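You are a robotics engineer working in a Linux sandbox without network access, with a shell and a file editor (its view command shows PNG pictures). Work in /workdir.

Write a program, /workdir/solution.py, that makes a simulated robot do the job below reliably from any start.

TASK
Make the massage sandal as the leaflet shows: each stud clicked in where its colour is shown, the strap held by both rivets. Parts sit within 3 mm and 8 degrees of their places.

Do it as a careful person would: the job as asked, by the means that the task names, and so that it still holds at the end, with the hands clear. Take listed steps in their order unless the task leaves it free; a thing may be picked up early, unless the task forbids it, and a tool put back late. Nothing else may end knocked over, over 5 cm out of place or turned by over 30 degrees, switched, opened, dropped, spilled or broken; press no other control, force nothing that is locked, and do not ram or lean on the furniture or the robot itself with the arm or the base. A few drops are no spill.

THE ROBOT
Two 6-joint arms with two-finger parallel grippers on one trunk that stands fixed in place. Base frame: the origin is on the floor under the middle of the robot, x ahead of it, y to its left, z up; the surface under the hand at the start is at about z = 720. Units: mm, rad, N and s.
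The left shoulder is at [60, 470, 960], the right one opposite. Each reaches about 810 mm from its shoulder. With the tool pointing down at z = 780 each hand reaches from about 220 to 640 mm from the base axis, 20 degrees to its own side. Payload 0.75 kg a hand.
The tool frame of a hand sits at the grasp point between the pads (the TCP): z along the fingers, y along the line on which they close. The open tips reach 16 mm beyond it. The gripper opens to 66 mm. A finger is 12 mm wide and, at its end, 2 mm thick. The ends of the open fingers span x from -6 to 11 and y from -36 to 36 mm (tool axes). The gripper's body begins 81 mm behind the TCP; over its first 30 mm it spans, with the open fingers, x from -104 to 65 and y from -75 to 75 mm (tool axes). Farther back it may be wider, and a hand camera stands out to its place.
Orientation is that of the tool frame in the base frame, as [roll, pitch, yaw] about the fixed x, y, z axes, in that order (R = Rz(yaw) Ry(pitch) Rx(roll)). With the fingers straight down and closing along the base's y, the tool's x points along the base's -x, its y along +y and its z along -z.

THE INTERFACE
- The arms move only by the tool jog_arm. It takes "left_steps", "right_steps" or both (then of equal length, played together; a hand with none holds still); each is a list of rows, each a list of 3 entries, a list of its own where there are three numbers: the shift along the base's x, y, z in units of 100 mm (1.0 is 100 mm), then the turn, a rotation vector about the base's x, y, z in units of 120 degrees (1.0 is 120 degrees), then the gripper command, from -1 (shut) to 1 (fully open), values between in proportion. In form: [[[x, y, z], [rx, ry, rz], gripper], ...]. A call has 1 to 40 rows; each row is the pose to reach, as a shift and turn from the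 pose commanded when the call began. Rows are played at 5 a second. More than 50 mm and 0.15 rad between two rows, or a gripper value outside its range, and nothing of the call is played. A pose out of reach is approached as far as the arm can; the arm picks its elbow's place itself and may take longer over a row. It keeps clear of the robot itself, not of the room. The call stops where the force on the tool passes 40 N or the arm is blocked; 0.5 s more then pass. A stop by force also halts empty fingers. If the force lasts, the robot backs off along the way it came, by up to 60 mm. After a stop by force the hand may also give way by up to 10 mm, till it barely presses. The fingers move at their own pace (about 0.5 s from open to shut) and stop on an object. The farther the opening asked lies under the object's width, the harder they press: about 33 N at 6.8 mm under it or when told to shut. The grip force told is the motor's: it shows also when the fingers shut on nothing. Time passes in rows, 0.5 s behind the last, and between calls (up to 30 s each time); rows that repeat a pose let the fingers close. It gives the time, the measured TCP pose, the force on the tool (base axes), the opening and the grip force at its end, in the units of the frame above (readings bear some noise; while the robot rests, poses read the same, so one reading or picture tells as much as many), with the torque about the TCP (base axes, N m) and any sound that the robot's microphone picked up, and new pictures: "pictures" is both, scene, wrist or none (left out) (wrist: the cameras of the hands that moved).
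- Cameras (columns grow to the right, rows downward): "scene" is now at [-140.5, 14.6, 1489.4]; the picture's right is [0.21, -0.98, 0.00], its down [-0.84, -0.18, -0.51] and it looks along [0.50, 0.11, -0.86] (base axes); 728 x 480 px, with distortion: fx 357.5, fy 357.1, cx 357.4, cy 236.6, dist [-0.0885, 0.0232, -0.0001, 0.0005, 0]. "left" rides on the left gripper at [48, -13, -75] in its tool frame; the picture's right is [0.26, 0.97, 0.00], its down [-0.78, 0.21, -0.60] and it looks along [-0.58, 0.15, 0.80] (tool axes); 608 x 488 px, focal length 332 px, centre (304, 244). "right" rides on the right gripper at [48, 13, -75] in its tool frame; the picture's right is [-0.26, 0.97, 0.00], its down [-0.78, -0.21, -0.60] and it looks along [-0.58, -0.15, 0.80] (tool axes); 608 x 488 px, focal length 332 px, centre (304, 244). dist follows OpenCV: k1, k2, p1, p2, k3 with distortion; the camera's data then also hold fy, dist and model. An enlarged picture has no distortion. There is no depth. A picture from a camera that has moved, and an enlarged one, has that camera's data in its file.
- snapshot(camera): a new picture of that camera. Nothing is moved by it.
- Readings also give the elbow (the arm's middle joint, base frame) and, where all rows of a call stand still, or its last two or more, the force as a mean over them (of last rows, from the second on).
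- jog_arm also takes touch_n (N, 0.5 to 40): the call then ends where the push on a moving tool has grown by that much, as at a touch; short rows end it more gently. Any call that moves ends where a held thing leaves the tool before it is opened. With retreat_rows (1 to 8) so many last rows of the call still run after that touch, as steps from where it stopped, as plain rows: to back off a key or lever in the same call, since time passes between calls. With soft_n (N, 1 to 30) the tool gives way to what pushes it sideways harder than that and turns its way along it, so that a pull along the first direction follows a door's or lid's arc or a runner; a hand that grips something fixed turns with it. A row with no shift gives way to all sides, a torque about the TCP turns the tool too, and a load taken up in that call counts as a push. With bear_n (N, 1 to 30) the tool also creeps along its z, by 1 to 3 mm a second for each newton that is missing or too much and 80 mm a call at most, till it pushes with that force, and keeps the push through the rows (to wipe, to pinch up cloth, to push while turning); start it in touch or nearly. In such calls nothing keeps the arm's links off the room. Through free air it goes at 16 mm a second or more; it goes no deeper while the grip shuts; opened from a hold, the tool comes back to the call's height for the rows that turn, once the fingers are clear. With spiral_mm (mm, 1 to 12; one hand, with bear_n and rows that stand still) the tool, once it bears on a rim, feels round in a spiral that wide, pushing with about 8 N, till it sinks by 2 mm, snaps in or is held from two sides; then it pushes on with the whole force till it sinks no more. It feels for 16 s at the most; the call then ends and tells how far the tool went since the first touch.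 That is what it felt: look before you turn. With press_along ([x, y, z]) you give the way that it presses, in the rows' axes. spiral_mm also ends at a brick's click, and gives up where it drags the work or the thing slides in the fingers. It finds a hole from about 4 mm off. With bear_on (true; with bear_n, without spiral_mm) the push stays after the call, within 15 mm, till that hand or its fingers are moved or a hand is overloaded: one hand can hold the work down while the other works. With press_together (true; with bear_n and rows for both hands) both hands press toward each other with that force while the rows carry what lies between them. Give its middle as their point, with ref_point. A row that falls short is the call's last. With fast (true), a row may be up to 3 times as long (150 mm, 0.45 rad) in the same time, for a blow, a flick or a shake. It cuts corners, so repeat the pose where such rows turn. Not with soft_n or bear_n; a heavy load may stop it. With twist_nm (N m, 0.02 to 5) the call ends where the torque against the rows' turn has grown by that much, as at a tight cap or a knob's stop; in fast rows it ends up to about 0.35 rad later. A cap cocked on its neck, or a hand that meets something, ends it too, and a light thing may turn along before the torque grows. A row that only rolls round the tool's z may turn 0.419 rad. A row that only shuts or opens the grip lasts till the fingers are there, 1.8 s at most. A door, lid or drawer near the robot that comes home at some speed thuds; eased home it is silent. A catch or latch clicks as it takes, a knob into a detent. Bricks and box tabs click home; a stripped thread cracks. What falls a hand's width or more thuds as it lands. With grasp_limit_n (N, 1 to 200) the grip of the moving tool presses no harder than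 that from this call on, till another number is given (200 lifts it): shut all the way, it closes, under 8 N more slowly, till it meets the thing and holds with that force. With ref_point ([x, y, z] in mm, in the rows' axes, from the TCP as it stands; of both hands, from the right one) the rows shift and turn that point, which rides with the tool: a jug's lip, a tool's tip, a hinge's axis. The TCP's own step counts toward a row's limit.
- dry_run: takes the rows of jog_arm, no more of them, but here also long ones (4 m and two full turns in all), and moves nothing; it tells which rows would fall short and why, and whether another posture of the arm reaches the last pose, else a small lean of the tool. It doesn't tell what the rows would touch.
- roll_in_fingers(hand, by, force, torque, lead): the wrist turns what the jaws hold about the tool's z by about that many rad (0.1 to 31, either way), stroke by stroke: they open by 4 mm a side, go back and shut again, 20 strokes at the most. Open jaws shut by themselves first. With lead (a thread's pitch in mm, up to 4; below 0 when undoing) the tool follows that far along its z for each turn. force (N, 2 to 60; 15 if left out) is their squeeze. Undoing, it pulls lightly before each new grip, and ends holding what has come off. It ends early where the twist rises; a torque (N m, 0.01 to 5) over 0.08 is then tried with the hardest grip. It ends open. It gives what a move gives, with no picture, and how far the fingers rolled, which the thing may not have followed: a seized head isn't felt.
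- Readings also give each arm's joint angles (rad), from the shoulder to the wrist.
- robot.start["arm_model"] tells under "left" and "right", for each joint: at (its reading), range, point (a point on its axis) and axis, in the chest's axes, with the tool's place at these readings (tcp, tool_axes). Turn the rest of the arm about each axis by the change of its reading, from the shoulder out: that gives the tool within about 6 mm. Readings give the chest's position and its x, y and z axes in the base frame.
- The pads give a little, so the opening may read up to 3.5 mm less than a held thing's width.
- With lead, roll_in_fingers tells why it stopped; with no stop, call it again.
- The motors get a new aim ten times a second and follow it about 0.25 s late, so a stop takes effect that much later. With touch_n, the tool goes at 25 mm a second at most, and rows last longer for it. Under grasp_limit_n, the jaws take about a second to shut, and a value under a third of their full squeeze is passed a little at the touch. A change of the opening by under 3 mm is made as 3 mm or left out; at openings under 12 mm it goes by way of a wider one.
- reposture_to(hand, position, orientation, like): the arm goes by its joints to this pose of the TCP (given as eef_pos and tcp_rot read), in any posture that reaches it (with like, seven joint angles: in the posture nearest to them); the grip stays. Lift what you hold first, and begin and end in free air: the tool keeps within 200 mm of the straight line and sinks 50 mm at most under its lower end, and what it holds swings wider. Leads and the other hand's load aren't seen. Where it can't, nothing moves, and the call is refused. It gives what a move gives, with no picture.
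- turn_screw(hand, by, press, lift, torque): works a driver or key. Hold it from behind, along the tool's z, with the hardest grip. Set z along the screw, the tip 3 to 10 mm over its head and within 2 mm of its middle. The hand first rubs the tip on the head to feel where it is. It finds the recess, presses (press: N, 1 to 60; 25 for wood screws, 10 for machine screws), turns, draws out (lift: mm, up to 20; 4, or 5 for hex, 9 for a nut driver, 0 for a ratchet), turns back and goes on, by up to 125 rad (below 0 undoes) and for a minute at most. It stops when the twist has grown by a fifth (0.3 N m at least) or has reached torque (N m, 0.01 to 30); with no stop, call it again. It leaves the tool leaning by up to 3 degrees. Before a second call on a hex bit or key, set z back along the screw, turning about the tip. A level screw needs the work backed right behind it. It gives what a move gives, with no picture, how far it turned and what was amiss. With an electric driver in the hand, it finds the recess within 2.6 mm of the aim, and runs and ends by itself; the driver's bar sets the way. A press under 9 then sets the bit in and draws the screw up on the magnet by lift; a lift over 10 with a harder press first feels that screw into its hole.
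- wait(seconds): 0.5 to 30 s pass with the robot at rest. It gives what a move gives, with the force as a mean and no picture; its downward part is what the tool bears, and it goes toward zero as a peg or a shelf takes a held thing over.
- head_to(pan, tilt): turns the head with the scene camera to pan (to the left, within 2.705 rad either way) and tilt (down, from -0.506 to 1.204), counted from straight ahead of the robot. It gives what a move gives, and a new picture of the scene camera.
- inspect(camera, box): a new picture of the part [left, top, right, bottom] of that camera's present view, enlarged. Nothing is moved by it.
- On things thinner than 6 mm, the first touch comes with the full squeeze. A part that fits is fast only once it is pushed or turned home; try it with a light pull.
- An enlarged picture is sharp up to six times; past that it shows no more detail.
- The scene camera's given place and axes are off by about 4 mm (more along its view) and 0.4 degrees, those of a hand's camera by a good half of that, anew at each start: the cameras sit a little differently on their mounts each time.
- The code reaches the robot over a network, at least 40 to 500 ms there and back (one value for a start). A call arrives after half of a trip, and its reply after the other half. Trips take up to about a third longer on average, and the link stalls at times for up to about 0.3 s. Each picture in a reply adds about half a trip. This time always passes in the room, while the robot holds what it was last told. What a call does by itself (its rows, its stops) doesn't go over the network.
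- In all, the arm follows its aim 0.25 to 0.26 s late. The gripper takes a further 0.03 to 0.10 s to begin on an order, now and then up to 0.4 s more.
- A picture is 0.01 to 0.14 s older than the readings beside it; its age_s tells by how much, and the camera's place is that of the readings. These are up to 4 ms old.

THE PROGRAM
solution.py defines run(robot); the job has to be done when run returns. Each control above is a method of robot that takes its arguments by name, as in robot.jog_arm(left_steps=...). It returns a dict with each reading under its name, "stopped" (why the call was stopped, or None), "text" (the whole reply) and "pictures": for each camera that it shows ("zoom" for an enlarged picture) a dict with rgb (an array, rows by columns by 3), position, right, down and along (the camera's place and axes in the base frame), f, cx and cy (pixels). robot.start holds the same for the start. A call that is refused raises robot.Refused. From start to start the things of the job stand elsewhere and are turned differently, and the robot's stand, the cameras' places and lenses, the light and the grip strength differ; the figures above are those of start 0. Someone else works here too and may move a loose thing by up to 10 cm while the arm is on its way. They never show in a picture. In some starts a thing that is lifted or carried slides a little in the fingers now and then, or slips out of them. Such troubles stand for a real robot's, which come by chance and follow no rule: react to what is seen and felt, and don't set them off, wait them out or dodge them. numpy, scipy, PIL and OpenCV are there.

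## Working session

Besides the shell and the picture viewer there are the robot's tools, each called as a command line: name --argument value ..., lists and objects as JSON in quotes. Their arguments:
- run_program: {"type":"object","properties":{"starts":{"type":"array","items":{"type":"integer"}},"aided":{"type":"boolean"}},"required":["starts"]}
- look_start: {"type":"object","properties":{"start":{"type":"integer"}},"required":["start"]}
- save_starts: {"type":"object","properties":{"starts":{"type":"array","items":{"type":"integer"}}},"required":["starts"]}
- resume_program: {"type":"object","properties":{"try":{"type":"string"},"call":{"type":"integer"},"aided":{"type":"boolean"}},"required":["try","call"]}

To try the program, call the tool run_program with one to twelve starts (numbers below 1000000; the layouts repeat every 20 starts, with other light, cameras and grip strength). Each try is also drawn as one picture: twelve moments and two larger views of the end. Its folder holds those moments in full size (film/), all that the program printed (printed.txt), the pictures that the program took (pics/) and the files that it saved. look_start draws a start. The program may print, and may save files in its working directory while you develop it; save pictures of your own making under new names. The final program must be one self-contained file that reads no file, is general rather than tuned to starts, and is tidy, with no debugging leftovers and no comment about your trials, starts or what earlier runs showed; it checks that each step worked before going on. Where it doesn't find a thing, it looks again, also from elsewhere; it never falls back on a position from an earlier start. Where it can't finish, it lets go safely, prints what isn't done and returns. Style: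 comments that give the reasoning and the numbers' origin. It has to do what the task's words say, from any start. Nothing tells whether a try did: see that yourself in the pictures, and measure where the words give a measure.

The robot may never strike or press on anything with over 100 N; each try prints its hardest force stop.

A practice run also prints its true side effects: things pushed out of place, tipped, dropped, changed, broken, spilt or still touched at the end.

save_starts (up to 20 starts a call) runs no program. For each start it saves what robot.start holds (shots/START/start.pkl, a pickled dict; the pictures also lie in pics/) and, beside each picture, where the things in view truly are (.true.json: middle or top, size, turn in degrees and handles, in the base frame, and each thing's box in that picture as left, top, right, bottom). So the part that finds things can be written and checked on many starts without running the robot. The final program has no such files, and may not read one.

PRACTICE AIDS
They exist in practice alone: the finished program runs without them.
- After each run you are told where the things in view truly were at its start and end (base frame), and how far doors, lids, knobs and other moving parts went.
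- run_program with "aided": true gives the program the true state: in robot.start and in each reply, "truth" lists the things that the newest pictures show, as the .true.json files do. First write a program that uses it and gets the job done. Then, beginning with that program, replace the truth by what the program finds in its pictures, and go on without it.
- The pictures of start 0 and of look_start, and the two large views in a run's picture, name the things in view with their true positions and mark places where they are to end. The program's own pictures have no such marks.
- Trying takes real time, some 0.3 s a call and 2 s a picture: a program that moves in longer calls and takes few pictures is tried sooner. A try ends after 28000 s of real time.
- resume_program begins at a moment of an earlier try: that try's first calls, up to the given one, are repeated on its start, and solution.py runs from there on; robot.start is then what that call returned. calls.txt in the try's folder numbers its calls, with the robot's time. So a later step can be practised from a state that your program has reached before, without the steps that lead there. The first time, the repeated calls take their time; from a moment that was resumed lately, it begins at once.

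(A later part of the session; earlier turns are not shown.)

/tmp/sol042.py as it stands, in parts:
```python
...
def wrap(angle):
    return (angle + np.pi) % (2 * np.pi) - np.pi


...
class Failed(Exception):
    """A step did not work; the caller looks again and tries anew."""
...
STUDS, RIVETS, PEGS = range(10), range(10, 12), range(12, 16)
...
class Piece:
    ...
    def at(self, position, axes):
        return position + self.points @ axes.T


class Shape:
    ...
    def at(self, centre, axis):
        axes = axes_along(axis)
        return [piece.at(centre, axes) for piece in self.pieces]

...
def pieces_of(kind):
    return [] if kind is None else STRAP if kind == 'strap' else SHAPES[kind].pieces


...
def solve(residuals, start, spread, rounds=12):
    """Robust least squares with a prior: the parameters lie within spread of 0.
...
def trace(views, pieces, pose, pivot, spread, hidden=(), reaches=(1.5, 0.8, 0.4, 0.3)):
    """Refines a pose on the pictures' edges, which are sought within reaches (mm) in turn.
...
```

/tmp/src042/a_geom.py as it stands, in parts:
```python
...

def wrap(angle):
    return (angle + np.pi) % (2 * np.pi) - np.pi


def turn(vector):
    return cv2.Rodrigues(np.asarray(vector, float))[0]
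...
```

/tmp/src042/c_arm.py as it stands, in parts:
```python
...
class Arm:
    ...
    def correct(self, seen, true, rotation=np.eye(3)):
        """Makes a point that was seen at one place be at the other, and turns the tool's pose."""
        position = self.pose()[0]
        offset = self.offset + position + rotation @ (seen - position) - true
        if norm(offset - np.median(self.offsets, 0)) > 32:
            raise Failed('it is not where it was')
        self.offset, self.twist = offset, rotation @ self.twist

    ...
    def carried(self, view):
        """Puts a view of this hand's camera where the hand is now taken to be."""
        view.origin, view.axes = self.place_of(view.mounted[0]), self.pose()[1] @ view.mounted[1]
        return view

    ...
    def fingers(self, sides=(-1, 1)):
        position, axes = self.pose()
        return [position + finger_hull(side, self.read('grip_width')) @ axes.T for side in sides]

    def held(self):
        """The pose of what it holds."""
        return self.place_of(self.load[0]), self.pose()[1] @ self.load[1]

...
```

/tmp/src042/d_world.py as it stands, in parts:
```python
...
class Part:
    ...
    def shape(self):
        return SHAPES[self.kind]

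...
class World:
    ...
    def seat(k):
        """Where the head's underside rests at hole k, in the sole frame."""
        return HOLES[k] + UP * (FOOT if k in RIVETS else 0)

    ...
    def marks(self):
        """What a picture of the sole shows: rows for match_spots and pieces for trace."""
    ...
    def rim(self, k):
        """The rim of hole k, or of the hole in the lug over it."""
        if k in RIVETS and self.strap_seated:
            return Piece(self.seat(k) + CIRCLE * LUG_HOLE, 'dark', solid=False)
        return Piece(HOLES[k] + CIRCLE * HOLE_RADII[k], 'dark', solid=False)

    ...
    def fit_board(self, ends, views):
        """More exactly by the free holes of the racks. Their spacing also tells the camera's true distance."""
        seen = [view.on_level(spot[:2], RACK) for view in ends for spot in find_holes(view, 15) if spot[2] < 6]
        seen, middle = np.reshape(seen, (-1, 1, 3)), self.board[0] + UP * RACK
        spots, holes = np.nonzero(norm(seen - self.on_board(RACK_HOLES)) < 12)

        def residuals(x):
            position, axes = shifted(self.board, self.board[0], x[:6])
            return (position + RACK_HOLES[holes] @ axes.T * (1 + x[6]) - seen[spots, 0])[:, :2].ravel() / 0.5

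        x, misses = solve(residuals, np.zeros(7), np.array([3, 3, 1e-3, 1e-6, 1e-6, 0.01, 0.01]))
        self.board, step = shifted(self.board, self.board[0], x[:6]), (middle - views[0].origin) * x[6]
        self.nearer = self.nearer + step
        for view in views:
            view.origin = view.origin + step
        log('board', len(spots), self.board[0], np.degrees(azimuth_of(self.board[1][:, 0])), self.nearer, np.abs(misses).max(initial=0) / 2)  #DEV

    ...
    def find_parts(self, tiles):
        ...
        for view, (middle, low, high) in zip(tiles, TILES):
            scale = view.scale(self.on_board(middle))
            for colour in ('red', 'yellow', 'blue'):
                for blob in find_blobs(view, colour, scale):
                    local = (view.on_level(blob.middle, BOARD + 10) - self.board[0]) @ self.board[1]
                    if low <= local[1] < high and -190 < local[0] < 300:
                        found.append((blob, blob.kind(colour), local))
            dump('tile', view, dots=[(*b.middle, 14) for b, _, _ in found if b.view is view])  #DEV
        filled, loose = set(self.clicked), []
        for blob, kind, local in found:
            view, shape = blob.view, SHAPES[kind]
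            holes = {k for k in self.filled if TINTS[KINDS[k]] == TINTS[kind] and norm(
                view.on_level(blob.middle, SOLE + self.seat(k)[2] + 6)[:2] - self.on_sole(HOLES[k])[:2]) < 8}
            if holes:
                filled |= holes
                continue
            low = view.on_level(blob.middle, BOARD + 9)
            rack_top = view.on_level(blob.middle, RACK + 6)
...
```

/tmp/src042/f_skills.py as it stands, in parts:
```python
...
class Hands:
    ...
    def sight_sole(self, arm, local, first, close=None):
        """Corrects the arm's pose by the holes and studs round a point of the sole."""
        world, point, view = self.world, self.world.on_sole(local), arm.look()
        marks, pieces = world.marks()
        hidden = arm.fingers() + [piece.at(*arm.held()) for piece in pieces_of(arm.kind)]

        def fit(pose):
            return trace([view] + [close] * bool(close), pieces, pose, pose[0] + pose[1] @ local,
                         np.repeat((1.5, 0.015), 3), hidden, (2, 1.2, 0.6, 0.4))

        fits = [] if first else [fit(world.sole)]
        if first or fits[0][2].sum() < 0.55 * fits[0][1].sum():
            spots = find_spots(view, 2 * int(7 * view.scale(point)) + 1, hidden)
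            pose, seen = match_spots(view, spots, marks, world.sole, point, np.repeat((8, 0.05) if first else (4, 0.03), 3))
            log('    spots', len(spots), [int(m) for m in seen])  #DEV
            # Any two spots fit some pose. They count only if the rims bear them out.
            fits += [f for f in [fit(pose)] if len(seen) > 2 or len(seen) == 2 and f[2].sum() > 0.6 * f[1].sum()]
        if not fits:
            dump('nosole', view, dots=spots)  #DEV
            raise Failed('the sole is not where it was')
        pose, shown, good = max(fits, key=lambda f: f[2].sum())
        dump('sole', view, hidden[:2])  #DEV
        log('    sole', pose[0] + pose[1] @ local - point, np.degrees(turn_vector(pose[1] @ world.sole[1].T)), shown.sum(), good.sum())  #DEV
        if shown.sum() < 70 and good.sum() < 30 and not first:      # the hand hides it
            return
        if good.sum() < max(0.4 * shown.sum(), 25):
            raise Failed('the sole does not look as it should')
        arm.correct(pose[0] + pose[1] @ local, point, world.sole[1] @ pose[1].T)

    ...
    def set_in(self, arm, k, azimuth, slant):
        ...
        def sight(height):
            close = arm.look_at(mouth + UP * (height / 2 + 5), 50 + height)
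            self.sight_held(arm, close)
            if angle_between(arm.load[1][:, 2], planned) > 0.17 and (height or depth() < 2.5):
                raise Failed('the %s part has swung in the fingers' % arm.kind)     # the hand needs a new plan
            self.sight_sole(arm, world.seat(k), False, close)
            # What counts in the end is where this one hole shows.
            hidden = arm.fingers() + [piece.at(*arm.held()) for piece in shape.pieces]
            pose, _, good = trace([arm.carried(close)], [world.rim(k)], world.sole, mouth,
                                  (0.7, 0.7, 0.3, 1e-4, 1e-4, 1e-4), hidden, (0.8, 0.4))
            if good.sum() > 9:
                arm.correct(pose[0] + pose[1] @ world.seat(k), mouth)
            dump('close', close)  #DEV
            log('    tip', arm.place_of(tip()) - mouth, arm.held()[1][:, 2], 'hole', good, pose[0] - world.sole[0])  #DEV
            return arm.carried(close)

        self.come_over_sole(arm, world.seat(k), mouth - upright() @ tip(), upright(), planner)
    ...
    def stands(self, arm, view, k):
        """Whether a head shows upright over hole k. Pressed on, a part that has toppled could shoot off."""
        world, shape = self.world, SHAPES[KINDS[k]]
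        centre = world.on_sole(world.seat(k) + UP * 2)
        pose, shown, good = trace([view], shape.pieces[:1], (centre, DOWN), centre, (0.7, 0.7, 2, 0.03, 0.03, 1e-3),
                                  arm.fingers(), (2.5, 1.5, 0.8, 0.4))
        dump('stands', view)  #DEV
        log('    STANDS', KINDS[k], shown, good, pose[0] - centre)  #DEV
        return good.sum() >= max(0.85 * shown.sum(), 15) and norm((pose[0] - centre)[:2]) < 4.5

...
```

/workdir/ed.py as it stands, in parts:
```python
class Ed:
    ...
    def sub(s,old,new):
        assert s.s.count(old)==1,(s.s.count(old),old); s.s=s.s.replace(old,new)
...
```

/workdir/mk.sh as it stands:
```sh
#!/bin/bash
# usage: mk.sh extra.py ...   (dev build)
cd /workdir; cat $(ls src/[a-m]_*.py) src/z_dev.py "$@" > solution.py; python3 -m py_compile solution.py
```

```bash
cd /workdir && cat > /tmp/e1.py <<'EOF'
from ed import Ed
with Ed('src/d_world.py') as e:
    e.sub("""        filled, loose = set(self.clicked), []
""", """        # The arch may hide a rivet from here. The hand that presses it home checks that it stands.
        filled, loose = self.clicked | (self.filled & set(RIVETS)), []
""")
    e.sub("""        x, misses = solve(residuals, np.zeros(7), np.array([3, 3, 1e-3, 1e-6, 1e-6, 0.01, 0.01]))""",
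          """        x, _ = solve(residuals, np.zeros(7), np.array([3, 3, 1e-3, 1e-6, 1e-6, 0.01, 0.01]))""")
    e.sub("np.abs(misses).max(initial=0) / 2)  #DEV", "np.abs(_).max(initial=0) / 2)  #DEV")
with Ed('src/c_arm.py') as e:
    e.sub("""    def held(self):
""", """    def covers(self):
        \"\"\"All that hides things from its camera: the fingers and what they hold.\"\"\"
        return self.fingers() + [piece.at(*self.held()) for piece in pieces_of(self.kind)]

    def held(self):
""")
with Ed('src/f_skills.py') as e:
    e.sub("""        marks, pieces = world.marks()
        hidden = arm.fingers() + [piece.at(*arm.held()) for piece in pieces_of(arm.kind)]
""", """        (marks, pieces), hidden = world.marks(), arm.covers()
""")
    e.sub("""            hidden = arm.fingers() + [piece.at(*arm.held()) for piece in shape.pieces]
            pose, _, good = trace([arm.carried(close)], [world.rim(k)], world.sole, mouth,
                                  (0.7, 0.7, 0.3, 1e-4, 1e-4, 1e-4), hidden, (0.8, 0.4))
            if good.sum() > 9:
                arm.correct(pose[0] + pose[1] @ world.seat(k), mouth)
""", """            pose, _, good = trace([arm.carried(close)], [world.rim(k)], world.sole, mouth,
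                                  (0.7, 0.7, 0.3, 1e-4, 1e-4, 1e-4), arm.covers(), (0.8, 0.4))
            if good.sum() > 9:
                arm.correct(pose[0] + pose[1] @ world.seat(k), mouth)
            elif k in self.doubted and height > 10 and self.stands(arm, close, k):
                world.filled.add(k)
                raise Failed('a %s part stands in that hole after all' % arm.kind)
""")
    e.sub("""(0.7, 0.7, 2, 0.03, 0.03, 1e-3),
                                  arm.fingers(), (2.5, 1.5, 0.8, 0.4))""", """(0.7, 0.7, 2, 0.03, 0.03, 1e-3),
                                  arm.covers(), (2.5, 1.5, 0.8, 0.4))""")
EOF
PYTHONPATH=. python3 /tmp/e1.py; grep -c "wrap(" src/*.py; grep -h STANDS runs/03[5-9]*/log.txt runs/04*/log.txt | head -40; cat bad.py
```

```text
src/a_geom.py:1
src/a_kit.py:0
src/b_vision.py:0
src/c_arm.py:0
src/d_world.py:0
src/e_plan.py:0
src/f_skills.py:0
src/g_main.py:0
src/z_dev.py:0
    STANDS yellow [64.0] [64.0] [0.09, 0.07, -0.89]
    STANDS brass [0.0] [0.0] [0.0, 0.0, 0.0]
    STANDS blue [61.0] [61.0] [-0.17, -0.21, -1.61]
    STANDS blue [53.0] [53.0] [-0.18, -0.03, -1.48]
    STANDS blue [44.0] [44.0] [0.22, -0.09, -1.57]
    STANDS red [77.0] [77.0] [0.16, 0.11, -1.49]
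    STANDS brass [73.0] [73.0] [-1.19, 1.8, 0.91]
    STANDS brass [74.0] [73.0] [-1.11, 1.93, 1.31]
    STANDS brass [74.0] [74.0] [-1.45, 1.24, 1.0]
    STANDS brass [74.0] [72.0] [0.22, 1.92, 0.62]
    STANDS blue [54.0] [54.0] [-0.21, -0.32, -1.91]
    STANDS blue [57.0] [57.0] [0.11, 0.12, -0.77]
    STANDS blue [55.0] [55.0] [-0.05, -0.09, -0.95]
    STANDS blue [53.0] [53.0] [0.35, -0.03, -1.61]
    STANDS yellow [87.0] [85.0] [0.32, 0.11, -0.94]
    STANDS brass [74.0] [74.0] [0.24, 1.44, 0.52]
    STANDS brass [73.0] [73.0] [-0.56, 2.44, 0.86]
    STANDS blue [30.0] [30.0] [0.4, 0.05, 0.78]
    STANDS brass [74.0] [74.0] [-0.89, 1.24, 0.64]
    STANDS brass [73.0] [73.0] [-1.79, 1.26, 1.34]
    STANDS brass [73.0] [73.0] [-1.27, 1.75, 1.17]
    STANDS blue [32.0] [32.0] [0.11, -0.15, -0.52]
    STANDS blue [61.0] [61.0] [0.12, 0.04, -1.18]
    STANDS blue [52.0] [52.0] [0.06, 0.14, -1.14]
    STANDS brass [73.0] [69.0] [0.09, 1.49, -0.19]
    STANDS brass [72.0] [72.0] [-0.33, 2.45, 0.15]
    STANDS yellow [56.0] [56.0] [0.08, -0.07, -1.19]
    STANDS brass [73.0] [73.0] [-1.79, -0.86, 0.55]
    STANDS blue [48.0] [48.0] [0.28, -0.07, -1.36]
    STANDS yellow [61.0] [61.0] [-0.0, 0.28, -0.95]
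    STANDS brass [74.0] [74.0] [-0.46, 2.0, 1.18]
    STANDS brass [74.0] [74.0] [0.26, 2.18, 0.64]
    STANDS yellow [63.0] [63.0] [0.08, 0.02, -0.76]
    STANDS yellow [65.0] [65.0] [0.05, -0.18, -1.02]
    STANDS brass [74.0] [74.0] [-0.82, 1.19, 0.44]
    STANDS brass [74.0] [74.0] [-1.31, 0.23, 0.09]
    STANDS blue [52.0] [52.0] [0.11, -0.09, -1.12]
    STANDS yellow [60.0] [42.0] [-0.93, 1.6, 2.35]
    STANDS yellow [64.0] [40.0] [-0.47, 1.25, 0.52]
    STANDS brass [74.0] [73.0] [-0.76, 1.99, 1.35]
#!/usr/bin/env python3
"""only the steps with something amiss"""
import sys,subprocess,re
for l in subprocess.run(['python3','sm.py',sys.argv[1]],capture_output=True,text=True).stdout.splitlines():
    if l.startswith('=='): name=l[8:]; continue
    s=l.split(' | ')
    print(name,len(s),'steps',l.count(' lay'),'lays',l.count(' tow'),'tows:',' | '.join(x for x in s if re.search(r'FAILED|STOPPED|SHORT|CRASH|Error|thud|try[2-9]|\(x',x)))
```

```bash
cd /workdir && cat > /tmp/e1.py <<'EOF'
from ed import Ed
with Ed('src/a_geom.py') as e:
    e.sub("""def wrap(angle):
    return (angle + np.pi) % (2 * np.pi) - np.pi


""", "")
EOF
PYTHONPATH=. python3 /tmp/e1.py; ./mk.sh exp/full.py
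```

```text
(no output)
```

run_program --starts '[1007,1005,1009,1010,1011,1012,1013,1015,1016,1017,1019,34]' --aided true

```text
start 1007: the program ran to its end; ended at 2214 s after 1009 calls; force stops 0; side effects: none; picture: runs/043_start1007/film.png
truly, at the start (base frame, mm): wooden sandal sole middle [541.0, -145.0, 742.0], turned -131.0 degrees; black sandal strap middle [321.0, -125.0, 763.0], turned -143.0 degrees; large red massage stud middle [417.0, 40.0, 740.0], turned 0.0 degrees; medium yellow massage stud middle [340.0, 168.0, 738.0], turned -114.0 degrees; small blue massage stud middle [420.0, -310.0, 746.0], turned -90.0 degrees; large red massage stud middle [517.0, -311.0, 741.0], turned 73.0 degrees; medium yellow massage stud middle [513.0, 135.0, 738.0], turned -65.0 degrees; small blue massage stud middle [377.0, 20.0, 736.0], turned -60.0 degrees; medium yellow massage stud middle [464.0, -396.0, 738.0], turned -86.0 degrees; large red massage stud middle [519.0, 182.0, 741.0], turned -91.0 degrees; medium yellow massage stud middle [420.0, -360.0, 746.0], turned -90.0 degrees; small blue massage stud middle [420.0, 160.0, 746.0], turned -90.0 degrees; brass rivet middle [311.0, -326.0, 736.0], turned -56.0 degrees; brass rivet middle [391.0, -399.0, 736.0], turned -8.0 degrees; grey work board middle [410.0, -100.0, 732.0], turned -90.0 degrees; cream brush cup middle [610.0, -470.0, 768.0], turned -90.0 degrees
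truly, at the end (base frame, mm): wooden sandal sole middle [364.0, -146.0, 742.0], turned -143.0 degrees; black sandal strap middle [344.0, -159.0, 780.0], turned -143.0 degrees; large red massage stud middle [453.0, -80.0, 756.0], turned 75.0 degrees; small blue massage stud middle [416.0, -84.0, 755.0], turned -88.0 degrees; large red massage stud middle [313.0, -215.0, 756.0], turned 76.0 degrees; medium yellow massage stud middle [385.0, -105.0, 756.0], turned 170.0 degrees; small blue massage stud middle [364.0, -143.0, 755.0], turned -58.0 degrees; medium yellow massage stud middle [438.0, -114.0, 756.0], turned -73.0 degrees; large red massage stud middle [409.0, -133.0, 756.0], turned 168.0 degrees; medium yellow massage stud middle [289.0, -181.0, 756.0], turned -104.0 degrees; small blue massage stud middle [277.0, -220.0, 755.0], turned 165.0 degrees; brass rivet middle [390.0, -174.0, 756.0], turned -28.0 degrees; brass rivet middle [343.0, -111.0, 756.0], turned 18.0 degrees
Did not work: the sole does not look as it should
Done: ten studs and both rivets have clicked in.

start 1005: the program ran to its end; ended at 2199 s after 1258 calls; force stops 0; side effects: none; picture: runs/043_start1005/film.png
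truly, at the start (base frame, mm): wooden sandal sole middle [596.0, -133.0, 742.0], turned 69.0 degrees; black sandal strap middle [392.0, -39.0, 763.0], turned -19.0 degrees; large red massage stud middle [472.0, 100.0, 747.0], turned -91.0 degrees; medium yellow massage stud middle [362.0, 169.0, 738.0], turned -58.0 degrees; small blue massage stud middle [468.0, -320.0, 746.0], turned -91.0 degrees; large red massage stud middle [588.0, -321.0, 740.0], turned 89.0 degrees; medium yellow massage stud middle [528.0, 66.0, 738.0], turned 10.0 degrees; small blue massage stud middle [359.0, 132.0, 736.0], turned -90.0 degrees; medium yellow massage stud middle [507.0, -397.0, 737.0], turned -20.0 degrees; large red massage stud middle [549.0, 193.0, 741.0], turned 79.0 degrees; medium yellow massage stud middle [454.0, -409.0, 738.0], turned -19.0 degrees; small blue massage stud middle [478.0, 197.0, 736.0], turned 51.0 degrees; brass rivet middle [357.0, -322.0, 736.0], turned -74.0 degrees; brass rivet middle [363.0, -390.0, 736.0], turned -70.0 degrees; grey work board middle [460.0, -110.0, 732.0], turned -91.0 degrees
truly, at the end (base frame, mm): wooden sandal sole middle [384.0, -37.0, 742.0], turned -64.0 degrees; black sandal strap middle [393.0, -60.0, 780.0], turned -64.0 degrees; large red massage stud middle [380.0, 9.0, 756.0], turned 153.0 degrees; medium yellow massage stud middle [367.0, 42.0, 756.0], turned 79.0 degrees; small blue massage stud middle [333.0, 25.0, 755.0], turned 173.0 degrees; large red massage stud middle [442.0, -101.0, 756.0], turned -43.0 degrees; medium yellow massage stud middle [399.0, -71.0, 756.0], turned 103.0 degrees; small blue massage stud middle [381.0, -36.0, 755.0], turned 162.0 degrees; medium yellow massage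 stud middle [348.0, -9.0, 756.0], turned 61.0 degrees; large red massage stud middle [336.0, 62.0, 756.0], turned 85.0 degrees; medium yellow massage stud middle [403.0, -117.0, 756.0], turned 165.0 degrees; small blue massage stud middle [439.0, -137.0, 755.0], turned 18.0 degrees; brass rivet middle [416.0, -17.0, 756.0], turned 135.0 degrees; brass rivet middle [346.0, -51.0, 756.0], turned 119.0 degrees
Did not work: it is not where it was
Did not work: no part that is still needed can be taken
Did not work: the fingers do not get round a yellow part
Did not work: the fingers do not get round a yellow part
Did not work: the fingers do not get round a yellow part
Did not work: the fingers do not get round a yellow part
Did not work: the fingers do not get round a yellow part
Done: ten studs and both rivets have clicked in.

start 1009: the program ran to its end; ended at 3153 s after 1470 calls; force stops 0; side effects: none; picture: runs/043_start1009/film.png
truly, at the start (base frame, mm): wooden sandal sole middle [535.0, -190.0, 742.0], turned -174.0 degrees; black sandal strap middle [383.0, -41.0, 763.0], turned 27.0 degrees; large red massage stud middle [477.0, 108.0, 747.0], turned -90.0 degrees; medium yellow massage stud middle [316.0, 130.0, 730.0], turned 180.0 degrees; small blue massage stud middle [474.0, -312.0, 746.0], turned -90.0 degrees; large red massage stud middle [551.0, -291.0, 741.0], turned 57.0 degrees; medium yellow massage stud middle [499.0, 67.0, 738.0], turned -107.0 degrees; small blue massage stud middle [459.0, 58.0, 736.0], turned -96.0 degrees; medium yellow massage stud middle [555.0, -352.0, 738.0], turned 65.0 degrees; large red massage stud middle [527.0, 157.0, 747.0], turned -90.0 degrees; medium yellow massage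 stud middle [477.0, -398.0, 738.0], turned 57.0 degrees; small blue massage stud middle [483.0, 190.0, 736.0], turned 37.0 degrees; brass rivet middle [375.0, -317.0, 736.0], turned 69.0 degrees; brass rivet middle [361.0, -376.0, 736.0], turned 64.0 degrees; grey work board middle [465.0, -102.0, 732.0], turned -90.0 degrees; cream brush cup middle [660.0, -470.0, 768.0], turned -90.0 degrees
truly, at the end (base frame, mm): wooden sandal sole middle [402.0, -2.0, 742.0], turned -46.0 degrees; black sandal strap middle [417.0, -21.0, 780.0], turned -46.0 degrees; large red massage stud middle [326.0, 78.0, 756.0], turned -19.0 degrees; medium yellow massage stud middle [358.0, 13.0, 756.0], turned 35.0 degrees; small blue massage stud middle [334.0, 41.0, 755.0], turned 12.0 degrees; large red massage stud middle [384.0, 40.0, 756.0], turned 158.0 degrees; medium yellow massage stud middle [361.0, 67.0, 756.0], turned 57.0 degrees; small blue massage stud middle [398.0, -3.0, 755.0], turned 165.0 degrees; medium yellow massage stud middle [426.0, -30.0, 756.0], turned -133.0 degrees; large red massage stud middle [477.0, -45.0, 756.0], turned -54.0 degrees; medium yellow massage stud middle [445.0, -73.0, 756.0], turned -136.0 degrees; small blue massage stud middle [485.0, -80.0, 755.0], turned -101.0 degrees; brass rivet middle [426.0, 27.0, 756.0], turned 105.0 degrees; brass rivet middle [370.0, -27.0, 756.0], turned 47.0 degrees
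Did not work: a yellow part is not where it was
Did not work: a yellow part is not where it was
Did not work: a brass part does not stand in its hole
Did not work: the brass part has swung in the fingers
Did not work: the brass part has swung in the fingers
Did not work: it slipped out of the right hand
Did not work: it slipped out of the right hand
Did not work: it is not where it was
Done: ten studs and both rivets have clicked in.

start 1010: the program ran to its end; ended at 1556 s after 902 calls; force stops 0; side effects: none; picture: runs/043_start1010/film.png
truly, at the start (base frame, mm): wooden sandal sole middle [477.0, 29.0, 742.0], turned 88.0 degrees; black sandal strap middle [317.0, 126.0, 763.0], turned -85.0 degrees; large red massage stud middle [420.0, 260.0, 747.0], turned -90.0 degrees; medium yellow massage stud middle [287.0, 349.0, 738.0], turned -29.0 degrees; small blue massage stud middle [420.0, -160.0, 746.0], turned -90.0 degrees; large red massage stud middle [522.0, -183.0, 741.0], turned -48.0 degrees; medium yellow massage stud middle [467.0, 222.0, 738.0], turned -37.0 degrees; small blue massage stud middle [273.0, 253.0, 736.0], turned 89.0 degrees; medium yellow massage stud middle [532.0, -236.0, 738.0], turned -55.0 degrees; large red massage stud middle [472.0, 342.0, 741.0], turned 94.0 degrees; medium yellow massage stud middle [446.0, -257.0, 738.0], turned 0.0 degrees; small blue massage stud middle [420.0, 310.0, 746.0], turned -90.0 degrees; brass rivet middle [350.0, -133.0, 736.0], turned 81.0 degrees; brass rivet middle [386.0, -278.0, 726.0], turned -88.0 degrees; grey work board middle [410.0, 50.0, 732.0], turned -90.0 degrees
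truly, at the end (base frame, mm): wooden sandal sole middle [384.0, -3.0, 742.0], turned 137.0 degrees; black sandal strap middle [368.0, 15.0, 780.0], turned 137.0 degrees; large red massage stud middle [405.0, -44.0, 756.0], turned -169.0 degrees; medium yellow massage stud middle [429.0, -15.0, 756.0], turned -180.0 degrees; large red massage stud middle [465.0, -78.0, 756.0], turned -34.0 degrees; medium yellow massage stud middle [337.0, 65.0, 756.0], turned 76.0 degrees; small blue massage stud middle [455.0, -42.0, 755.0], turned 105.0 degrees; medium yellow massage stud middle [359.0, 24.0, 756.0], turned -32.0 degrees; large red massage stud middle [307.0, 36.0, 756.0], turned -1.0 degrees; medium yellow massage stud middle [430.0, -69.0, 756.0], turned 165.0 degrees; small blue massage stud middle [297.0, 70.0, 755.0], turned -143.0 degrees; brass rivet middle [362.0, -33.0, 756.0], turned -29.0 degrees
Did not work: the strap is not where it was
Did not work: the fingers missed a brass part
Done: ten studs and both rivets have clicked in.

start 1011: the program ran to its end; ended at 1529 s after 848 calls; force stops 1, the hardest at 40 N; side effects: none; picture: runs/043_start1011/film.png
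truly, at the start (base frame, mm): wooden sandal sole middle [541.0, -60.0, 742.0], turned 30.0 degrees; black sandal strap middle [327.0, -162.0, 763.0], turned 98.0 degrees; large red massage stud middle [392.0, 40.0, 740.0], turned 180.0 degrees; medium yellow massage stud middle [315.0, 171.0, 738.0], turned -79.0 degrees; small blue massage stud middle [420.0, -310.0, 746.0], turned -90.0 degrees; large red massage stud middle [477.0, -257.0, 741.0], turned 171.0 degrees; medium yellow massage stud middle [529.0, 84.0, 738.0], turned -21.0 degrees; small blue massage stud middle [313.0, 57.0, 736.0], turned -73.0 degrees; medium yellow massage stud middle [502.0, -354.0, 738.0], turned -55.0 degrees; large red massage stud middle [510.0, 149.0, 741.0], turned 169.0 degrees; medium yellow massage stud middle [420.0, -360.0, 746.0], turned -90.0 degrees; small blue massage stud middle [420.0, 160.0, 746.0], turned -90.0 degrees; brass rivet middle [370.0, -310.0, 743.0], turned -90.0 degrees; brass rivet middle [281.0, -337.0, 736.0], turned -52.0 degrees; grey work board middle [410.0, -100.0, 732.0], turned -90.0 degrees
truly, at the end (base frame, mm): wooden sandal sole middle [386.0, -46.0, 742.0], turned -12.0 degrees; black sandal strap middle [410.0, -53.0, 780.0], turned -12.0 degrees; large red massage stud middle [472.0, -40.0, 756.0], turned 116.0 degrees; medium yellow massage stud middle [313.0, -12.0, 756.0], turned 45.0 degrees; small blue massage stud middle [498.0, -64.0, 755.0], turned -152.0 degrees; large red massage stud middle [347.0, -22.0, 756.0], turned 62.0 degrees; medium yellow massage stud middle [421.0, -56.0, 756.0], turned 45.0 degrees; small blue massage stud middle [383.0, -49.0, 755.0], turned -64.0 degrees; medium yellow massage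 stud middle [461.0, -81.0, 756.0], turned -74.0 degrees; large red massage stud middle [278.0, -23.0, 756.0], turned 34.0 degrees; medium yellow massage stud middle [341.0, -58.0, 756.0], turned -152.0 degrees; small blue massage stud middle [305.0, -49.0, 755.0], turned -152.0 degrees; brass rivet middle [389.0, -9.0, 756.0], turned 177.0 degrees; brass rivet middle [373.0, -86.0, 756.0], turned 133.0 degrees
Did not work: the sole is not where it was
Done: ten studs and both rivets have clicked in.

start 1012: the program ran to its end; ended at 2306 s after 1162 calls; force stops 1, the hardest at 40 N; side effects: none; picture: runs/043_start1012/film.png
truly, at the start (base frame, mm): wooden sandal sole middle [539.0, 26.0, 742.0], turned -74.0 degrees; black sandal strap middle [338.0, -32.0, 763.0], turned -138.0 degrees; large red massage stud middle [408.0, 142.0, 740.0], turned -1.0 degrees; medium yellow massage stud middle [380.0, 295.0, 738.0], turned -92.0 degrees; small blue massage stud middle [416.0, -208.0, 746.0], turned -90.0 degrees; large red massage stud middle [520.0, -228.0, 741.0], turned -44.0 degrees; medium yellow massage stud middle [537.0, 231.0, 738.0], turned -55.0 degrees; small blue massage stud middle [363.0, 157.0, 736.0], turned 39.0 degrees; medium yellow massage stud middle [466.0, -258.0, 746.0], turned -90.0 degrees; large red massage stud middle [546.0, 288.0, 741.0], turned 129.0 degrees; medium yellow massage stud middle [448.0, -297.0, 738.0], turned -37.0 degrees; small blue massage stud middle [418.0, 262.0, 746.0], turned -90.0 degrees; brass rivet middle [366.0, -208.0, 743.0], turned -90.0 degrees; brass rivet middle [351.0, -314.0, 736.0], turned -57.0 degrees; grey work board middle [407.0, 2.0, 732.0], turned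 -90.0 degrees; pale blue toothbrush middle [715.0, 291.0, 727.0], turned 95.0 degrees
truly, at the end (base frame, mm): wooden sandal sole middle [342.0, 0.0, 742.0], turned -52.0 degrees; black sandal strap middle [355.0, -21.0, 780.0], turned -52.0 degrees; large red massage stud middle [328.0, 44.0, 756.0], turned -162.0 degrees; medium yellow massage stud middle [300.0, 19.0, 756.0], turned -101.0 degrees; small blue massage stud middle [416.0, -87.0, 755.0], turned -153.0 degrees; large red massage stud middle [411.0, -52.0, 756.0], turned -133.0 degrees; medium yellow massage stud middle [308.0, 73.0, 756.0], turned 37.0 degrees; small blue massage stud middle [338.0, -1.0, 755.0], turned 93.0 degrees; medium yellow massage stud middle [377.0, -76.0, 756.0], turned 167.0 degrees; large red massage stud middle [275.0, 87.0, 756.0], turned 96.0 degrees; medium yellow massage stud middle [363.0, -31.0, 756.0], turned -174.0 degrees; small blue massage stud middle [279.0, 50.0, 755.0], turned -100.0 degrees; brass rivet middle [307.0, -22.0, 756.0], turned 93.0 degrees; brass rivet middle [369.0, 25.0, 756.0], turned -24.0 degrees
Did not work: a blue part did not click
Did not work: the fingers do not get round a yellow part
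Did not work: the brass part has swung in the fingers
Did not work: it slipped out of the right hand
Did not work: a brass part did not click
Done: ten studs and both rivets have clicked in.

start 1013: the program ran to its end; ended at 1939 s after 1019 calls; force stops 1, the hardest at 40 N; side effects: none; picture: runs/043_start1013/film.png
truly, at the start (base frame, mm): wooden sandal sole middle [552.0, -169.0, 742.0], turned 51.0 degrees; black sandal strap middle [353.0, -90.0, 763.0], turned -101.0 degrees; large red massage stud middle [420.0, 10.0, 747.0], turned -90.0 degrees; medium yellow massage stud middle [316.0, 82.0, 738.0], turned -73.0 degrees; small blue massage stud middle [420.0, -410.0, 746.0], turned -90.0 degrees; large red massage stud middle [525.0, -396.0, 741.0], turned 47.0 degrees; medium yellow massage stud middle [523.0, 19.0, 738.0], turned -5.0 degrees; small blue massage stud middle [350.0, -21.0, 736.0], turned -43.0 degrees; medium yellow massage stud middle [493.0, -500.0, 738.0], turned 46.0 degrees; large red massage stud middle [493.0, 94.0, 741.0], turned 0.0 degrees; medium yellow massage stud middle [440.0, -493.0, 738.0], turned -32.0 degrees; small blue massage stud middle [454.0, 106.0, 736.0], turned 42.0 degrees; brass rivet middle [394.0, -379.0, 736.0], turned 27.0 degrees; brass rivet middle [322.0, -501.0, 736.0], turned -18.0 degrees; grey work board middle [410.0, -200.0, 732.0], turned -90.0 degrees
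truly, at the end (base frame, mm): wooden sandal sole middle [391.0, -113.0, 742.0], turned -12.0 degrees; black sandal strap middle [415.0, -120.0, 780.0], turned -12.0 degrees; large red massage stud middle [353.0, -88.0, 756.0], turned -29.0 degrees; medium yellow massage stud middle [347.0, -125.0, 756.0], turned -61.0 degrees; small blue massage stud middle [311.0, -115.0, 755.0], turned -121.0 degrees; large red massage stud middle [284.0, -90.0, 756.0], turned 111.0 degrees; medium yellow massage stud middle [319.0, -79.0, 756.0], turned 133.0 degrees; small blue massage stud middle [504.0, -131.0, 755.0], turned -77.0 degrees; large red massage stud middle [478.0, -107.0, 756.0], turned -72.0 degrees; medium yellow massage stud middle [427.0, -123.0, 756.0], turned -168.0 degrees; small blue massage stud middle [389.0, -116.0, 755.0], turned -73.0 degrees; brass rivet middle [395.0, -76.0, 756.0], turned 133.0 degrees; brass rivet middle [379.0, -152.0, 756.0], turned 163.0 degrees
Done: ten studs and both rivets have clicked in.

start 1015: the program ran to its end; ended at 1801 s after 932 calls; force stops 0; side effects: none; picture: runs/043_start1015/film.png
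truly, at the start (base frame, mm): wooden sandal sole middle [534.0, -66.0, 742.0], turned -46.0 degrees; black sandal strap middle [321.0, -84.0, 763.0], turned -109.0 degrees; large red massage stud middle [420.0, 160.0, 747.0], turned -90.0 degrees; medium yellow massage stud middle [356.0, 256.0, 738.0], turned 58.0 degrees; small blue massage stud middle [420.0, -260.0, 746.0], turned -90.0 degrees; large red massage stud middle [498.0, -270.0, 741.0], turned -166.0 degrees; medium yellow massage stud middle [526.0, 161.0, 738.0], turned 36.0 degrees; small blue massage stud middle [325.0, 94.0, 736.0], turned 59.0 degrees; medium yellow massage stud middle [443.0, -367.0, 738.0], turned 63.0 degrees; large red massage stud middle [467.0, 281.0, 731.0], turned 54.0 degrees; medium yellow massage stud middle [385.0, -340.0, 738.0], turned -120.0 degrees; small blue massage stud middle [394.0, 251.0, 736.0], turned 41.0 degrees; brass rivet middle [338.0, -296.0, 736.0], turned 98.0 degrees; brass rivet middle [292.0, -368.0, 736.0], turned -61.0 degrees; grey work board middle [410.0, -50.0, 732.0], turned -90.0 degrees; cream brush cup middle [610.0, -420.0, 768.0], turned -90.0 degrees
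truly, at the end (base frame, mm): wooden sandal sole middle [341.0, -71.0, 742.0], turned -64.0 degrees; black sandal strap middle [350.0, -94.0, 780.0], turned -65.0 degrees; large red massage stud middle [337.0, -26.0, 756.0], turned 136.0 degrees; medium yellow massage stud middle [305.0, -43.0, 756.0], turned -48.0 degrees; small blue massage stud middle [338.0, -71.0, 755.0], turned -117.0 degrees; large red massage stud middle [399.0, -136.0, 756.0], turned 128.0 degrees; medium yellow massage stud middle [324.0, 7.0, 756.0], turned 90.0 degrees; small blue massage stud middle [291.0, -9.0, 755.0], turned 44.0 degrees; medium yellow massage stud middle [360.0, -152.0, 756.0], turned -61.0 degrees; large red massage stud middle [294.0, 28.0, 756.0], turned 76.0 degrees; medium yellow massage stud middle [356.0, -105.0, 756.0], turned -76.0 degrees; small blue massage stud middle [396.0, -172.0, 755.0], turned -74.0 degrees; brass rivet middle [303.0, -85.0, 756.0], turned 120.0 degrees; brass rivet middle [373.0, -52.0, 756.0], turned 164.0 degrees
Done: ten studs and both rivets have clicked in.

start 1016: the program ran to its end; ended at 1981 s after 1057 calls; force stops 0; side effects: none; picture: runs/043_start1016/film.png
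truly, at the start (base frame, mm): wooden sandal sole middle [553.0, -103.0, 742.0], turned -30.0 degrees; black sandal strap middle [328.0, 28.0, 763.0], turned -91.0 degrees; large red massage stud middle [431.0, 99.0, 741.0], turned -55.0 degrees; medium yellow massage stud middle [337.0, 223.0, 738.0], turned -96.0 degrees; small blue massage stud middle [420.0, -268.0, 746.0], turned -91.0 degrees; large red massage stud middle [470.0, -269.0, 747.0], turned -91.0 degrees; medium yellow massage stud middle [507.0, 164.0, 738.0], turned 49.0 degrees; small blue massage stud middle [352.0, 118.0, 736.0], turned 48.0 degrees; medium yellow massage stud middle [511.0, -332.0, 738.0], turned -52.0 degrees; large red massage stud middle [513.0, 245.0, 741.0], turned -175.0 degrees; medium yellow massage stud middle [419.0, -318.0, 746.0], turned -91.0 degrees; small blue massage stud middle [401.0, 259.0, 736.0], turned 12.0 degrees; brass rivet middle [307.0, -285.0, 736.0], turned 83.0 degrees; brass rivet middle [338.0, -310.0, 736.0], turned 30.0 degrees; grey work board middle [412.0, -58.0, 732.0], turned -91.0 degrees
truly, at the end (base frame, mm): wooden sandal sole middle [391.0, -89.0, 742.0], turned -13.0 degrees; black sandal strap middle [414.0, -96.0, 780.0], turned -13.0 degrees; large red massage stud middle [353.0, -63.0, 756.0], turned 102.0 degrees; medium yellow massage stud middle [426.0, -99.0, 756.0], turned 106.0 degrees; small blue massage stud middle [388.0, -91.0, 755.0], turned -118.0 degrees; large red massage stud middle [477.0, -84.0, 756.0], turned -121.0 degrees; small blue massage stud middle [503.0, -109.0, 755.0], turned -74.0 degrees; medium yellow massage stud middle [319.0, -53.0, 756.0], turned -61.0 degrees; large red massage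 stud middle [284.0, -63.0, 756.0], turned 48.0 degrees; medium yellow massage stud middle [346.0, -100.0, 756.0], turned -75.0 degrees; small blue massage stud middle [311.0, -89.0, 755.0], turned -103.0 degrees; brass rivet middle [377.0, -128.0, 756.0], turned 140.0 degrees; brass rivet middle [395.0, -52.0, 756.0], turned 163.0 degrees
Done: ten studs and both rivets have clicked in.

start 1017: the program ran to its end; ended at 1539 s after 847 calls; force stops 0; side effects: none; picture: runs/043_start1017/film.png
truly, at the start (base frame, mm): wooden sandal sole middle [531.0, 32.0, 742.0], turned -71.0 degrees; black sandal strap middle [344.0, -5.0, 763.0], turned -85.0 degrees; large red massage stud middle [403.0, 157.0, 741.0], turned 63.0 degrees; medium yellow massage stud middle [323.0, 268.0, 738.0], turned 65.0 degrees; small blue massage stud middle [420.0, -210.0, 746.0], turned -90.0 degrees; large red massage stud middle [470.0, -210.0, 747.0], turned -90.0 degrees; medium yellow massage stud middle [470.0, 210.0, 746.0], turned -90.0 degrees; small blue massage stud middle [370.0, 210.0, 746.0], turned -90.0 degrees; medium yellow massage stud middle [550.0, -232.0, 738.0], turned -48.0 degrees; large red massage stud middle [526.0, 276.0, 741.0], turned -26.0 degrees; medium yellow massage stud middle [423.0, -286.0, 740.0], turned -27.0 degrees; small blue massage stud middle [420.0, 260.0, 746.0], turned -90.0 degrees; brass rivet middle [347.0, -184.0, 736.0], turned -75.0 degrees; brass rivet middle [355.0, -307.0, 736.0], turned 52.0 degrees; grey work board middle [410.0, 0.0, 732.0], turned -90.0 degrees
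truly, at the end (base frame, mm): wooden sandal sole middle [343.0, 51.0, 742.0], turned -62.0 degrees; black sandal strap middle [352.0, 29.0, 780.0], turned -62.0 degrees; large red massage stud middle [402.0, -11.0, 756.0], turned -35.0 degrees; medium yellow massage stud middle [305.0, 78.0, 756.0], turned 25.0 degrees; small blue massage stud middle [401.0, -47.0, 755.0], turned 175.0 degrees; large red massage stud middle [291.0, 149.0, 756.0], turned -121.0 degrees; medium yellow massage stud middle [322.0, 129.0, 756.0], turned 177.0 degrees; small blue massage stud middle [339.0, 52.0, 755.0], turned -140.0 degrees; medium yellow massage stud middle [364.0, -29.0, 756.0], turned -107.0 degrees; large red massage stud middle [337.0, 97.0, 756.0], turned -59.0 degrees; medium yellow massage stud middle [358.0, 18.0, 756.0], turned 177.0 degrees; small blue massage stud middle [289.0, 112.0, 755.0], turned -97.0 degrees; brass rivet middle [304.0, 36.0, 756.0], turned 103.0 degrees; brass rivet middle [373.0, 72.0, 756.0], turned 93.0 degrees
Did not work: the fingers missed a yellow part
Done: ten studs and both rivets have clicked in.

start 1019: the program ran to its end; ended at 2164 s after 986 calls; force stops 1, the hardest at 40 N; side effects: none; picture: runs/043_start1019/film.png
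truly, at the start (base frame, mm): wooden sandal sole middle [501.0, -11.0, 742.0], turned -105.0 degrees; black sandal strap middle [287.0, -15.0, 760.0], turned -54.0 degrees; large red massage stud middle [389.0, 153.0, 741.0], turned 43.0 degrees; medium yellow massage stud middle [313.0, 269.0, 738.0], turned -33.0 degrees; small blue massage stud middle [415.0, -213.0, 746.0], turned -90.0 degrees; large red massage stud middle [465.0, -213.0, 747.0], turned -90.0 degrees; medium yellow massage stud middle [504.0, 221.0, 738.0], turned 43.0 degrees; small blue massage stud middle [318.0, 144.0, 736.0], turned -103.0 degrees; medium yellow massage stud middle [542.0, -307.0, 738.0], turned 58.0 degrees; large red massage stud middle [469.0, 257.0, 747.0], turned -90.0 degrees; medium yellow massage stud middle [385.0, -307.0, 738.0], turned 21.0 degrees; small blue massage stud middle [420.0, 287.0, 736.0], turned 49.0 degrees; brass rivet middle [335.0, -242.0, 736.0], turned 49.0 degrees; brass rivet middle [365.0, -262.0, 743.0], turned -90.0 degrees; grey work board middle [407.0, -3.0, 732.0], turned -90.0 degrees; pale blue toothbrush middle [715.0, 291.0, 727.0], turned 95.0 degrees
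truly, at the end (base frame, mm): wooden sandal sole middle [353.0, -50.0, 742.0], turned -53.0 degrees; black sandal strap middle [366.0, -71.0, 780.0], turned -52.0 degrees; large red massage stud middle [339.0, -6.0, 756.0], turned -93.0 degrees; medium yellow massage stud middle [320.0, 23.0, 756.0], turned 89.0 degrees; small blue massage stud middle [290.0, 0.0, 755.0], turned 169.0 degrees; large red massage stud middle [422.0, -101.0, 756.0], turned 165.0 degrees; medium yellow massage stud middle [311.0, -30.0, 756.0], turned -75.0 degrees; small blue massage stud middle [349.0, -50.0, 755.0], turned 77.0 degrees; medium yellow massage stud middle [374.0, -81.0, 756.0], turned 169.0 degrees; large red massage stud middle [285.0, 37.0, 756.0], turned -179.0 degrees; medium yellow massage stud middle [388.0, -125.0, 756.0], turned -59.0 degrees; small blue massage stud middle [427.0, -137.0, 755.0], turned -103.0 degrees; brass rivet middle [380.0, -24.0, 756.0], turned 165.0 degrees; brass rivet middle [318.0, -72.0, 756.0], turned 95.0 degrees
Did not work: a brass part is not where it was
Did not work: a brass part is not where it was
Done: ten studs and both rivets have clicked in.

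start 34: the program ran to its end; ended at 2273 s after 1204 calls; force stops 0; side effects: none; picture: runs/043_start34/film.png
truly, at the start (base frame, mm): wooden sandal sole middle [540.0, 19.0, 742.0], turned -50.0 degrees; black sandal strap middle [313.0, 19.0, 763.0], turned -112.0 degrees; large red massage stud middle [420.0, 210.0, 747.0], turned -90.0 degrees; medium yellow massage stud middle [327.0, 285.0, 738.0], turned -126.0 degrees; small blue massage stud middle [420.0, -210.0, 746.0], turned -90.0 degrees; large red massage stud middle [517.0, -237.0, 741.0], turned -36.0 degrees; medium yellow massage stud middle [470.0, 210.0, 746.0], turned -90.0 degrees; small blue massage stud middle [273.0, 237.0, 736.0], turned 64.0 degrees; medium yellow massage stud middle [488.0, -293.0, 738.0], turned 69.0 degrees; large red massage stud middle [491.0, 312.0, 741.0], turned -63.0 degrees; medium yellow massage stud middle [420.0, -260.0, 746.0], turned -90.0 degrees; small blue massage stud middle [399.0, 306.0, 736.0], turned -141.0 degrees; brass rivet middle [370.0, -210.0, 743.0], turned -90.0 degrees; brass rivet middle [297.0, -282.0, 736.0], turned -153.0 degrees; grey work board middle [410.0, 0.0, 732.0], turned -90.0 degrees; pale blue toothbrush middle [715.0, 291.0, 727.0], turned 95.0 degrees
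truly, at the end (base frame, mm): wooden sandal sole middle [378.0, -121.0, 742.0], turned 23.0 degrees; black sandal strap middle [401.0, -114.0, 780.0], turned 23.0 degrees; large red massage stud middle [277.0, -165.0, 756.0], turned 128.0 degrees; medium yellow massage stud middle [349.0, -157.0, 756.0], turned -29.0 degrees; small blue massage stud middle [377.0, -125.0, 755.0], turned -93.0 degrees; large red massage stud middle [445.0, -67.0, 756.0], turned -117.0 degrees; medium yellow massage stud middle [299.0, -136.0, 756.0], turned -172.0 degrees; small blue massage stud middle [480.0, -71.0, 755.0], turned 91.0 degrees; medium yellow massage stud middle [413.0, -109.0, 756.0], turned -59.0 degrees; large red massage stud middle [332.0, -124.0, 756.0], turned -168.0 degrees; small blue massage stud middle [314.0, -170.0, 755.0], turned -43.0 degrees; brass rivet middle [390.0, -161.0, 756.0], turned 162.0 degrees; brass rivet middle [360.0, -89.0, 756.0], turned -108.0 degrees
Done: ten studs and both rivets have clicked in.
```

```bash
cd /workdir; python3 bad.py 043 | cut -c1-900; grep -H STANDS runs/043*/log.txt | sed 's/runs.043_start//; s/.log.txt: *STANDS//' | awk '{printf "%s %s %s %s; ", $1,$2,$3,$4}'; echo; grep -E "^SET brass|^PRESSED 1[01]" runs/043_start1010/log.txt
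```

```text
043_start1005 36 steps 11 lays 1 tows: @198 r ye(439,-400,738) a50 SET8 try2 | @448 l bl(350,139,736) a50 SET5 try2 | @544 r bl(496,24,736) a50 FAILED it is not where it was | @713 FAILED no part that is still needed can be taken | @721 r ye(493,-392,736) a32 w18 FAILED the fingers do not get round a yellow part | @749 r ye(492,-394,736) a8 w18 FAILED the fingers do not get round a yellow part | @786 r ye(493,-394,736) a-54 FAILED the fingers do not get round a yellow part | @813 r ye(496,-389,736) a1 w18 FAILED the fingers do not get round a yellow part | @849 r ye(495,-389,736) a-31 w18 FAILED the fingers do not get round a yellow part
043_start1007 28 steps 11 lays 1 tows: @333 r ye(482,-180,738) a50 felt SET1 try2 | @955 FAILED the sole does not look as it should
043_start1009 41 steps 14 lays 5 tows: @414 l ye(316,133,732) a-130 w5.56 FAILED a yellow part is not where it was | (x2) | @899 FAILED a brass part does not stand in its hole | @943 r br(367,-341,736) a50 FAILED the brass part has swung in the fingers | @1073 r br(403,-254,736) a50 felt FAILED the brass part has swung in the fingers | @1169 lay HEARD ['heard: thud'] STOPPED stopped in row 12 (right hand): the held thing left the tool;  FAILED it slipped out of the right hand | @1180 r br(548,-503,726) a-90 lay STOPPED stopped in row 9 (right hand): the held thing left the tool; t FAILED it slipped out of the right hand | @1283 r br(463,-230,736) a50 FAILED it is not where it was | @1296 r br(521,-246,736) a50 SET11 try2
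043_start1010 24 steps 6 lays 1 tows: @95 strap l FAILED the strap is not where it was | @206 r ye(445,-257,738) a50 felt SET1 try2 | @575 r ye(312,-161,738) a50 SET6 try2 | @682 r br(378,-277,736) a50 FAILED the fingers missed a brass part | @738 r br(315,-212,736) a50 felt SET10 silent try2
043_start1011 24 steps 7 lays 1 tows: @128 r bl(414,-311,745) a20 STOPPED stopped in row 9 (right hand): the force on the tool passed it SET9 | @746 r br(391,-193,736) a50 FAILED the sole is not where it was
043_start1012 34 steps 8 lays 2 tows: @252 STOPPED stopped in row 9 (right hand): the force on the tool passed it PRESSED 9 False True ([447.0, -15.0, 756.0], -143.0, 0) FAILED a blue part did not click | @473 l ye(550,231,738) a50 FAILED the fingers do not get round a yellow part | @505 l ye(550,231,738) a50 felt SET1 silent try2 | @636 l bl(386,117,736) a50 SET5 try2 | (x2) | @885 r br(374,-209,745) a30 FAILED the brass part has swung in the fingers | @1012 r br(317,-241,736) a50 STOPPED stopped in row 5 (right hand): the held thing left the tool; t FAILED it slipped out of the right hand | @1108 PRESSED 10 False True ([368.0, 26.0, 758.0], -24.0, 0) FAILED a brass part did not click
043_start1013 30 steps 11 lays 1 tows: @571 r re(498,87,739) a40 STOPPED stopped in row 6 (right hand): the force on the tool passed it SET7
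043_start1015 26 steps 10 lays 1 tows: 
043_start1016 30 steps 10 lays 1 tows: @690 r bl(388,105,736) a50 SET2 try2
043_start1017 23 steps 6 lays 1 tows: @541 r ye(437,-286,740) a-122 w21 FAILED the fingers missed a yellow part
043_start1019 28 steps 9 lays 1 tows: @208 STOPPED stopped in row 7 (left hand): the force on the tool passed its PRESSED 2 True False ([290.0, 2.0, 755.0], 168.0, 0) | @891 r br(318,-246,736) a50 FAILED a brass part is not where it was | (x2)
043_start34 32 steps 14 lays 1 tows: 
1005 yellow [90.0] [90.0]; 1005 brass [74.0] [74.0]; 1005 brass [73.0] [73.0]; 1007 brass [42.0] [42.0]; 1007 brass [57.0] [55.0]; 1009 red [107.0] [107.0]; 1009 brass [73.0] [28.0]; 1009 brass [66.0] [25.0]; 1009 brass [63.0] [19.0]; 1009 brass [74.0] [30.0]; 1010 brass [74.0] [74.0]; 1011 red [97.0] [95.0]; 1012 blue [79.0] [79.0]; 1012 blue [73.0] [73.0]; 1012 yellow [90.0] [90.0]; 1012 brass [73.0] [73.0]; 1012 brass [72.0] [67.0]; 1012 brass [73.0] [73.0]; 1013 yellow [89.0] [89.0]; 1013 yellow [76.0] [76.0]; 1013 brass [73.0] [73.0]; 1013 brass [74.0] [74.0]; 1015 brass [73.0] [73.0]; 1016 blue [79.0] [79.0]; 1016 yellow [79.0] [79.0]; 1016 red [97.0] [96.0]; 1016 blue [77.0] [77.0]; 1016 brass [74.0] [71.0]; 1017 brass [72.0] [72.0]; 1019 blue [75.0] [75.0]; 1019 brass [73.0] [73.0]; 34 blue [75.0] [75.0]; 34 brass [73.0] [73.0]; 34 brass [73.0] [73.0]; 
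SET brass 10 False attempt 2 ([362.0, -34.0, 758.0], -30.0, 0)
PRESSED 10 True False ([362.0, -34.0, 756.0], -29.0, 0)
SET brass 11 True attempt 0 ([415.0, 24.0, 756.0], -60.0, 0)
```

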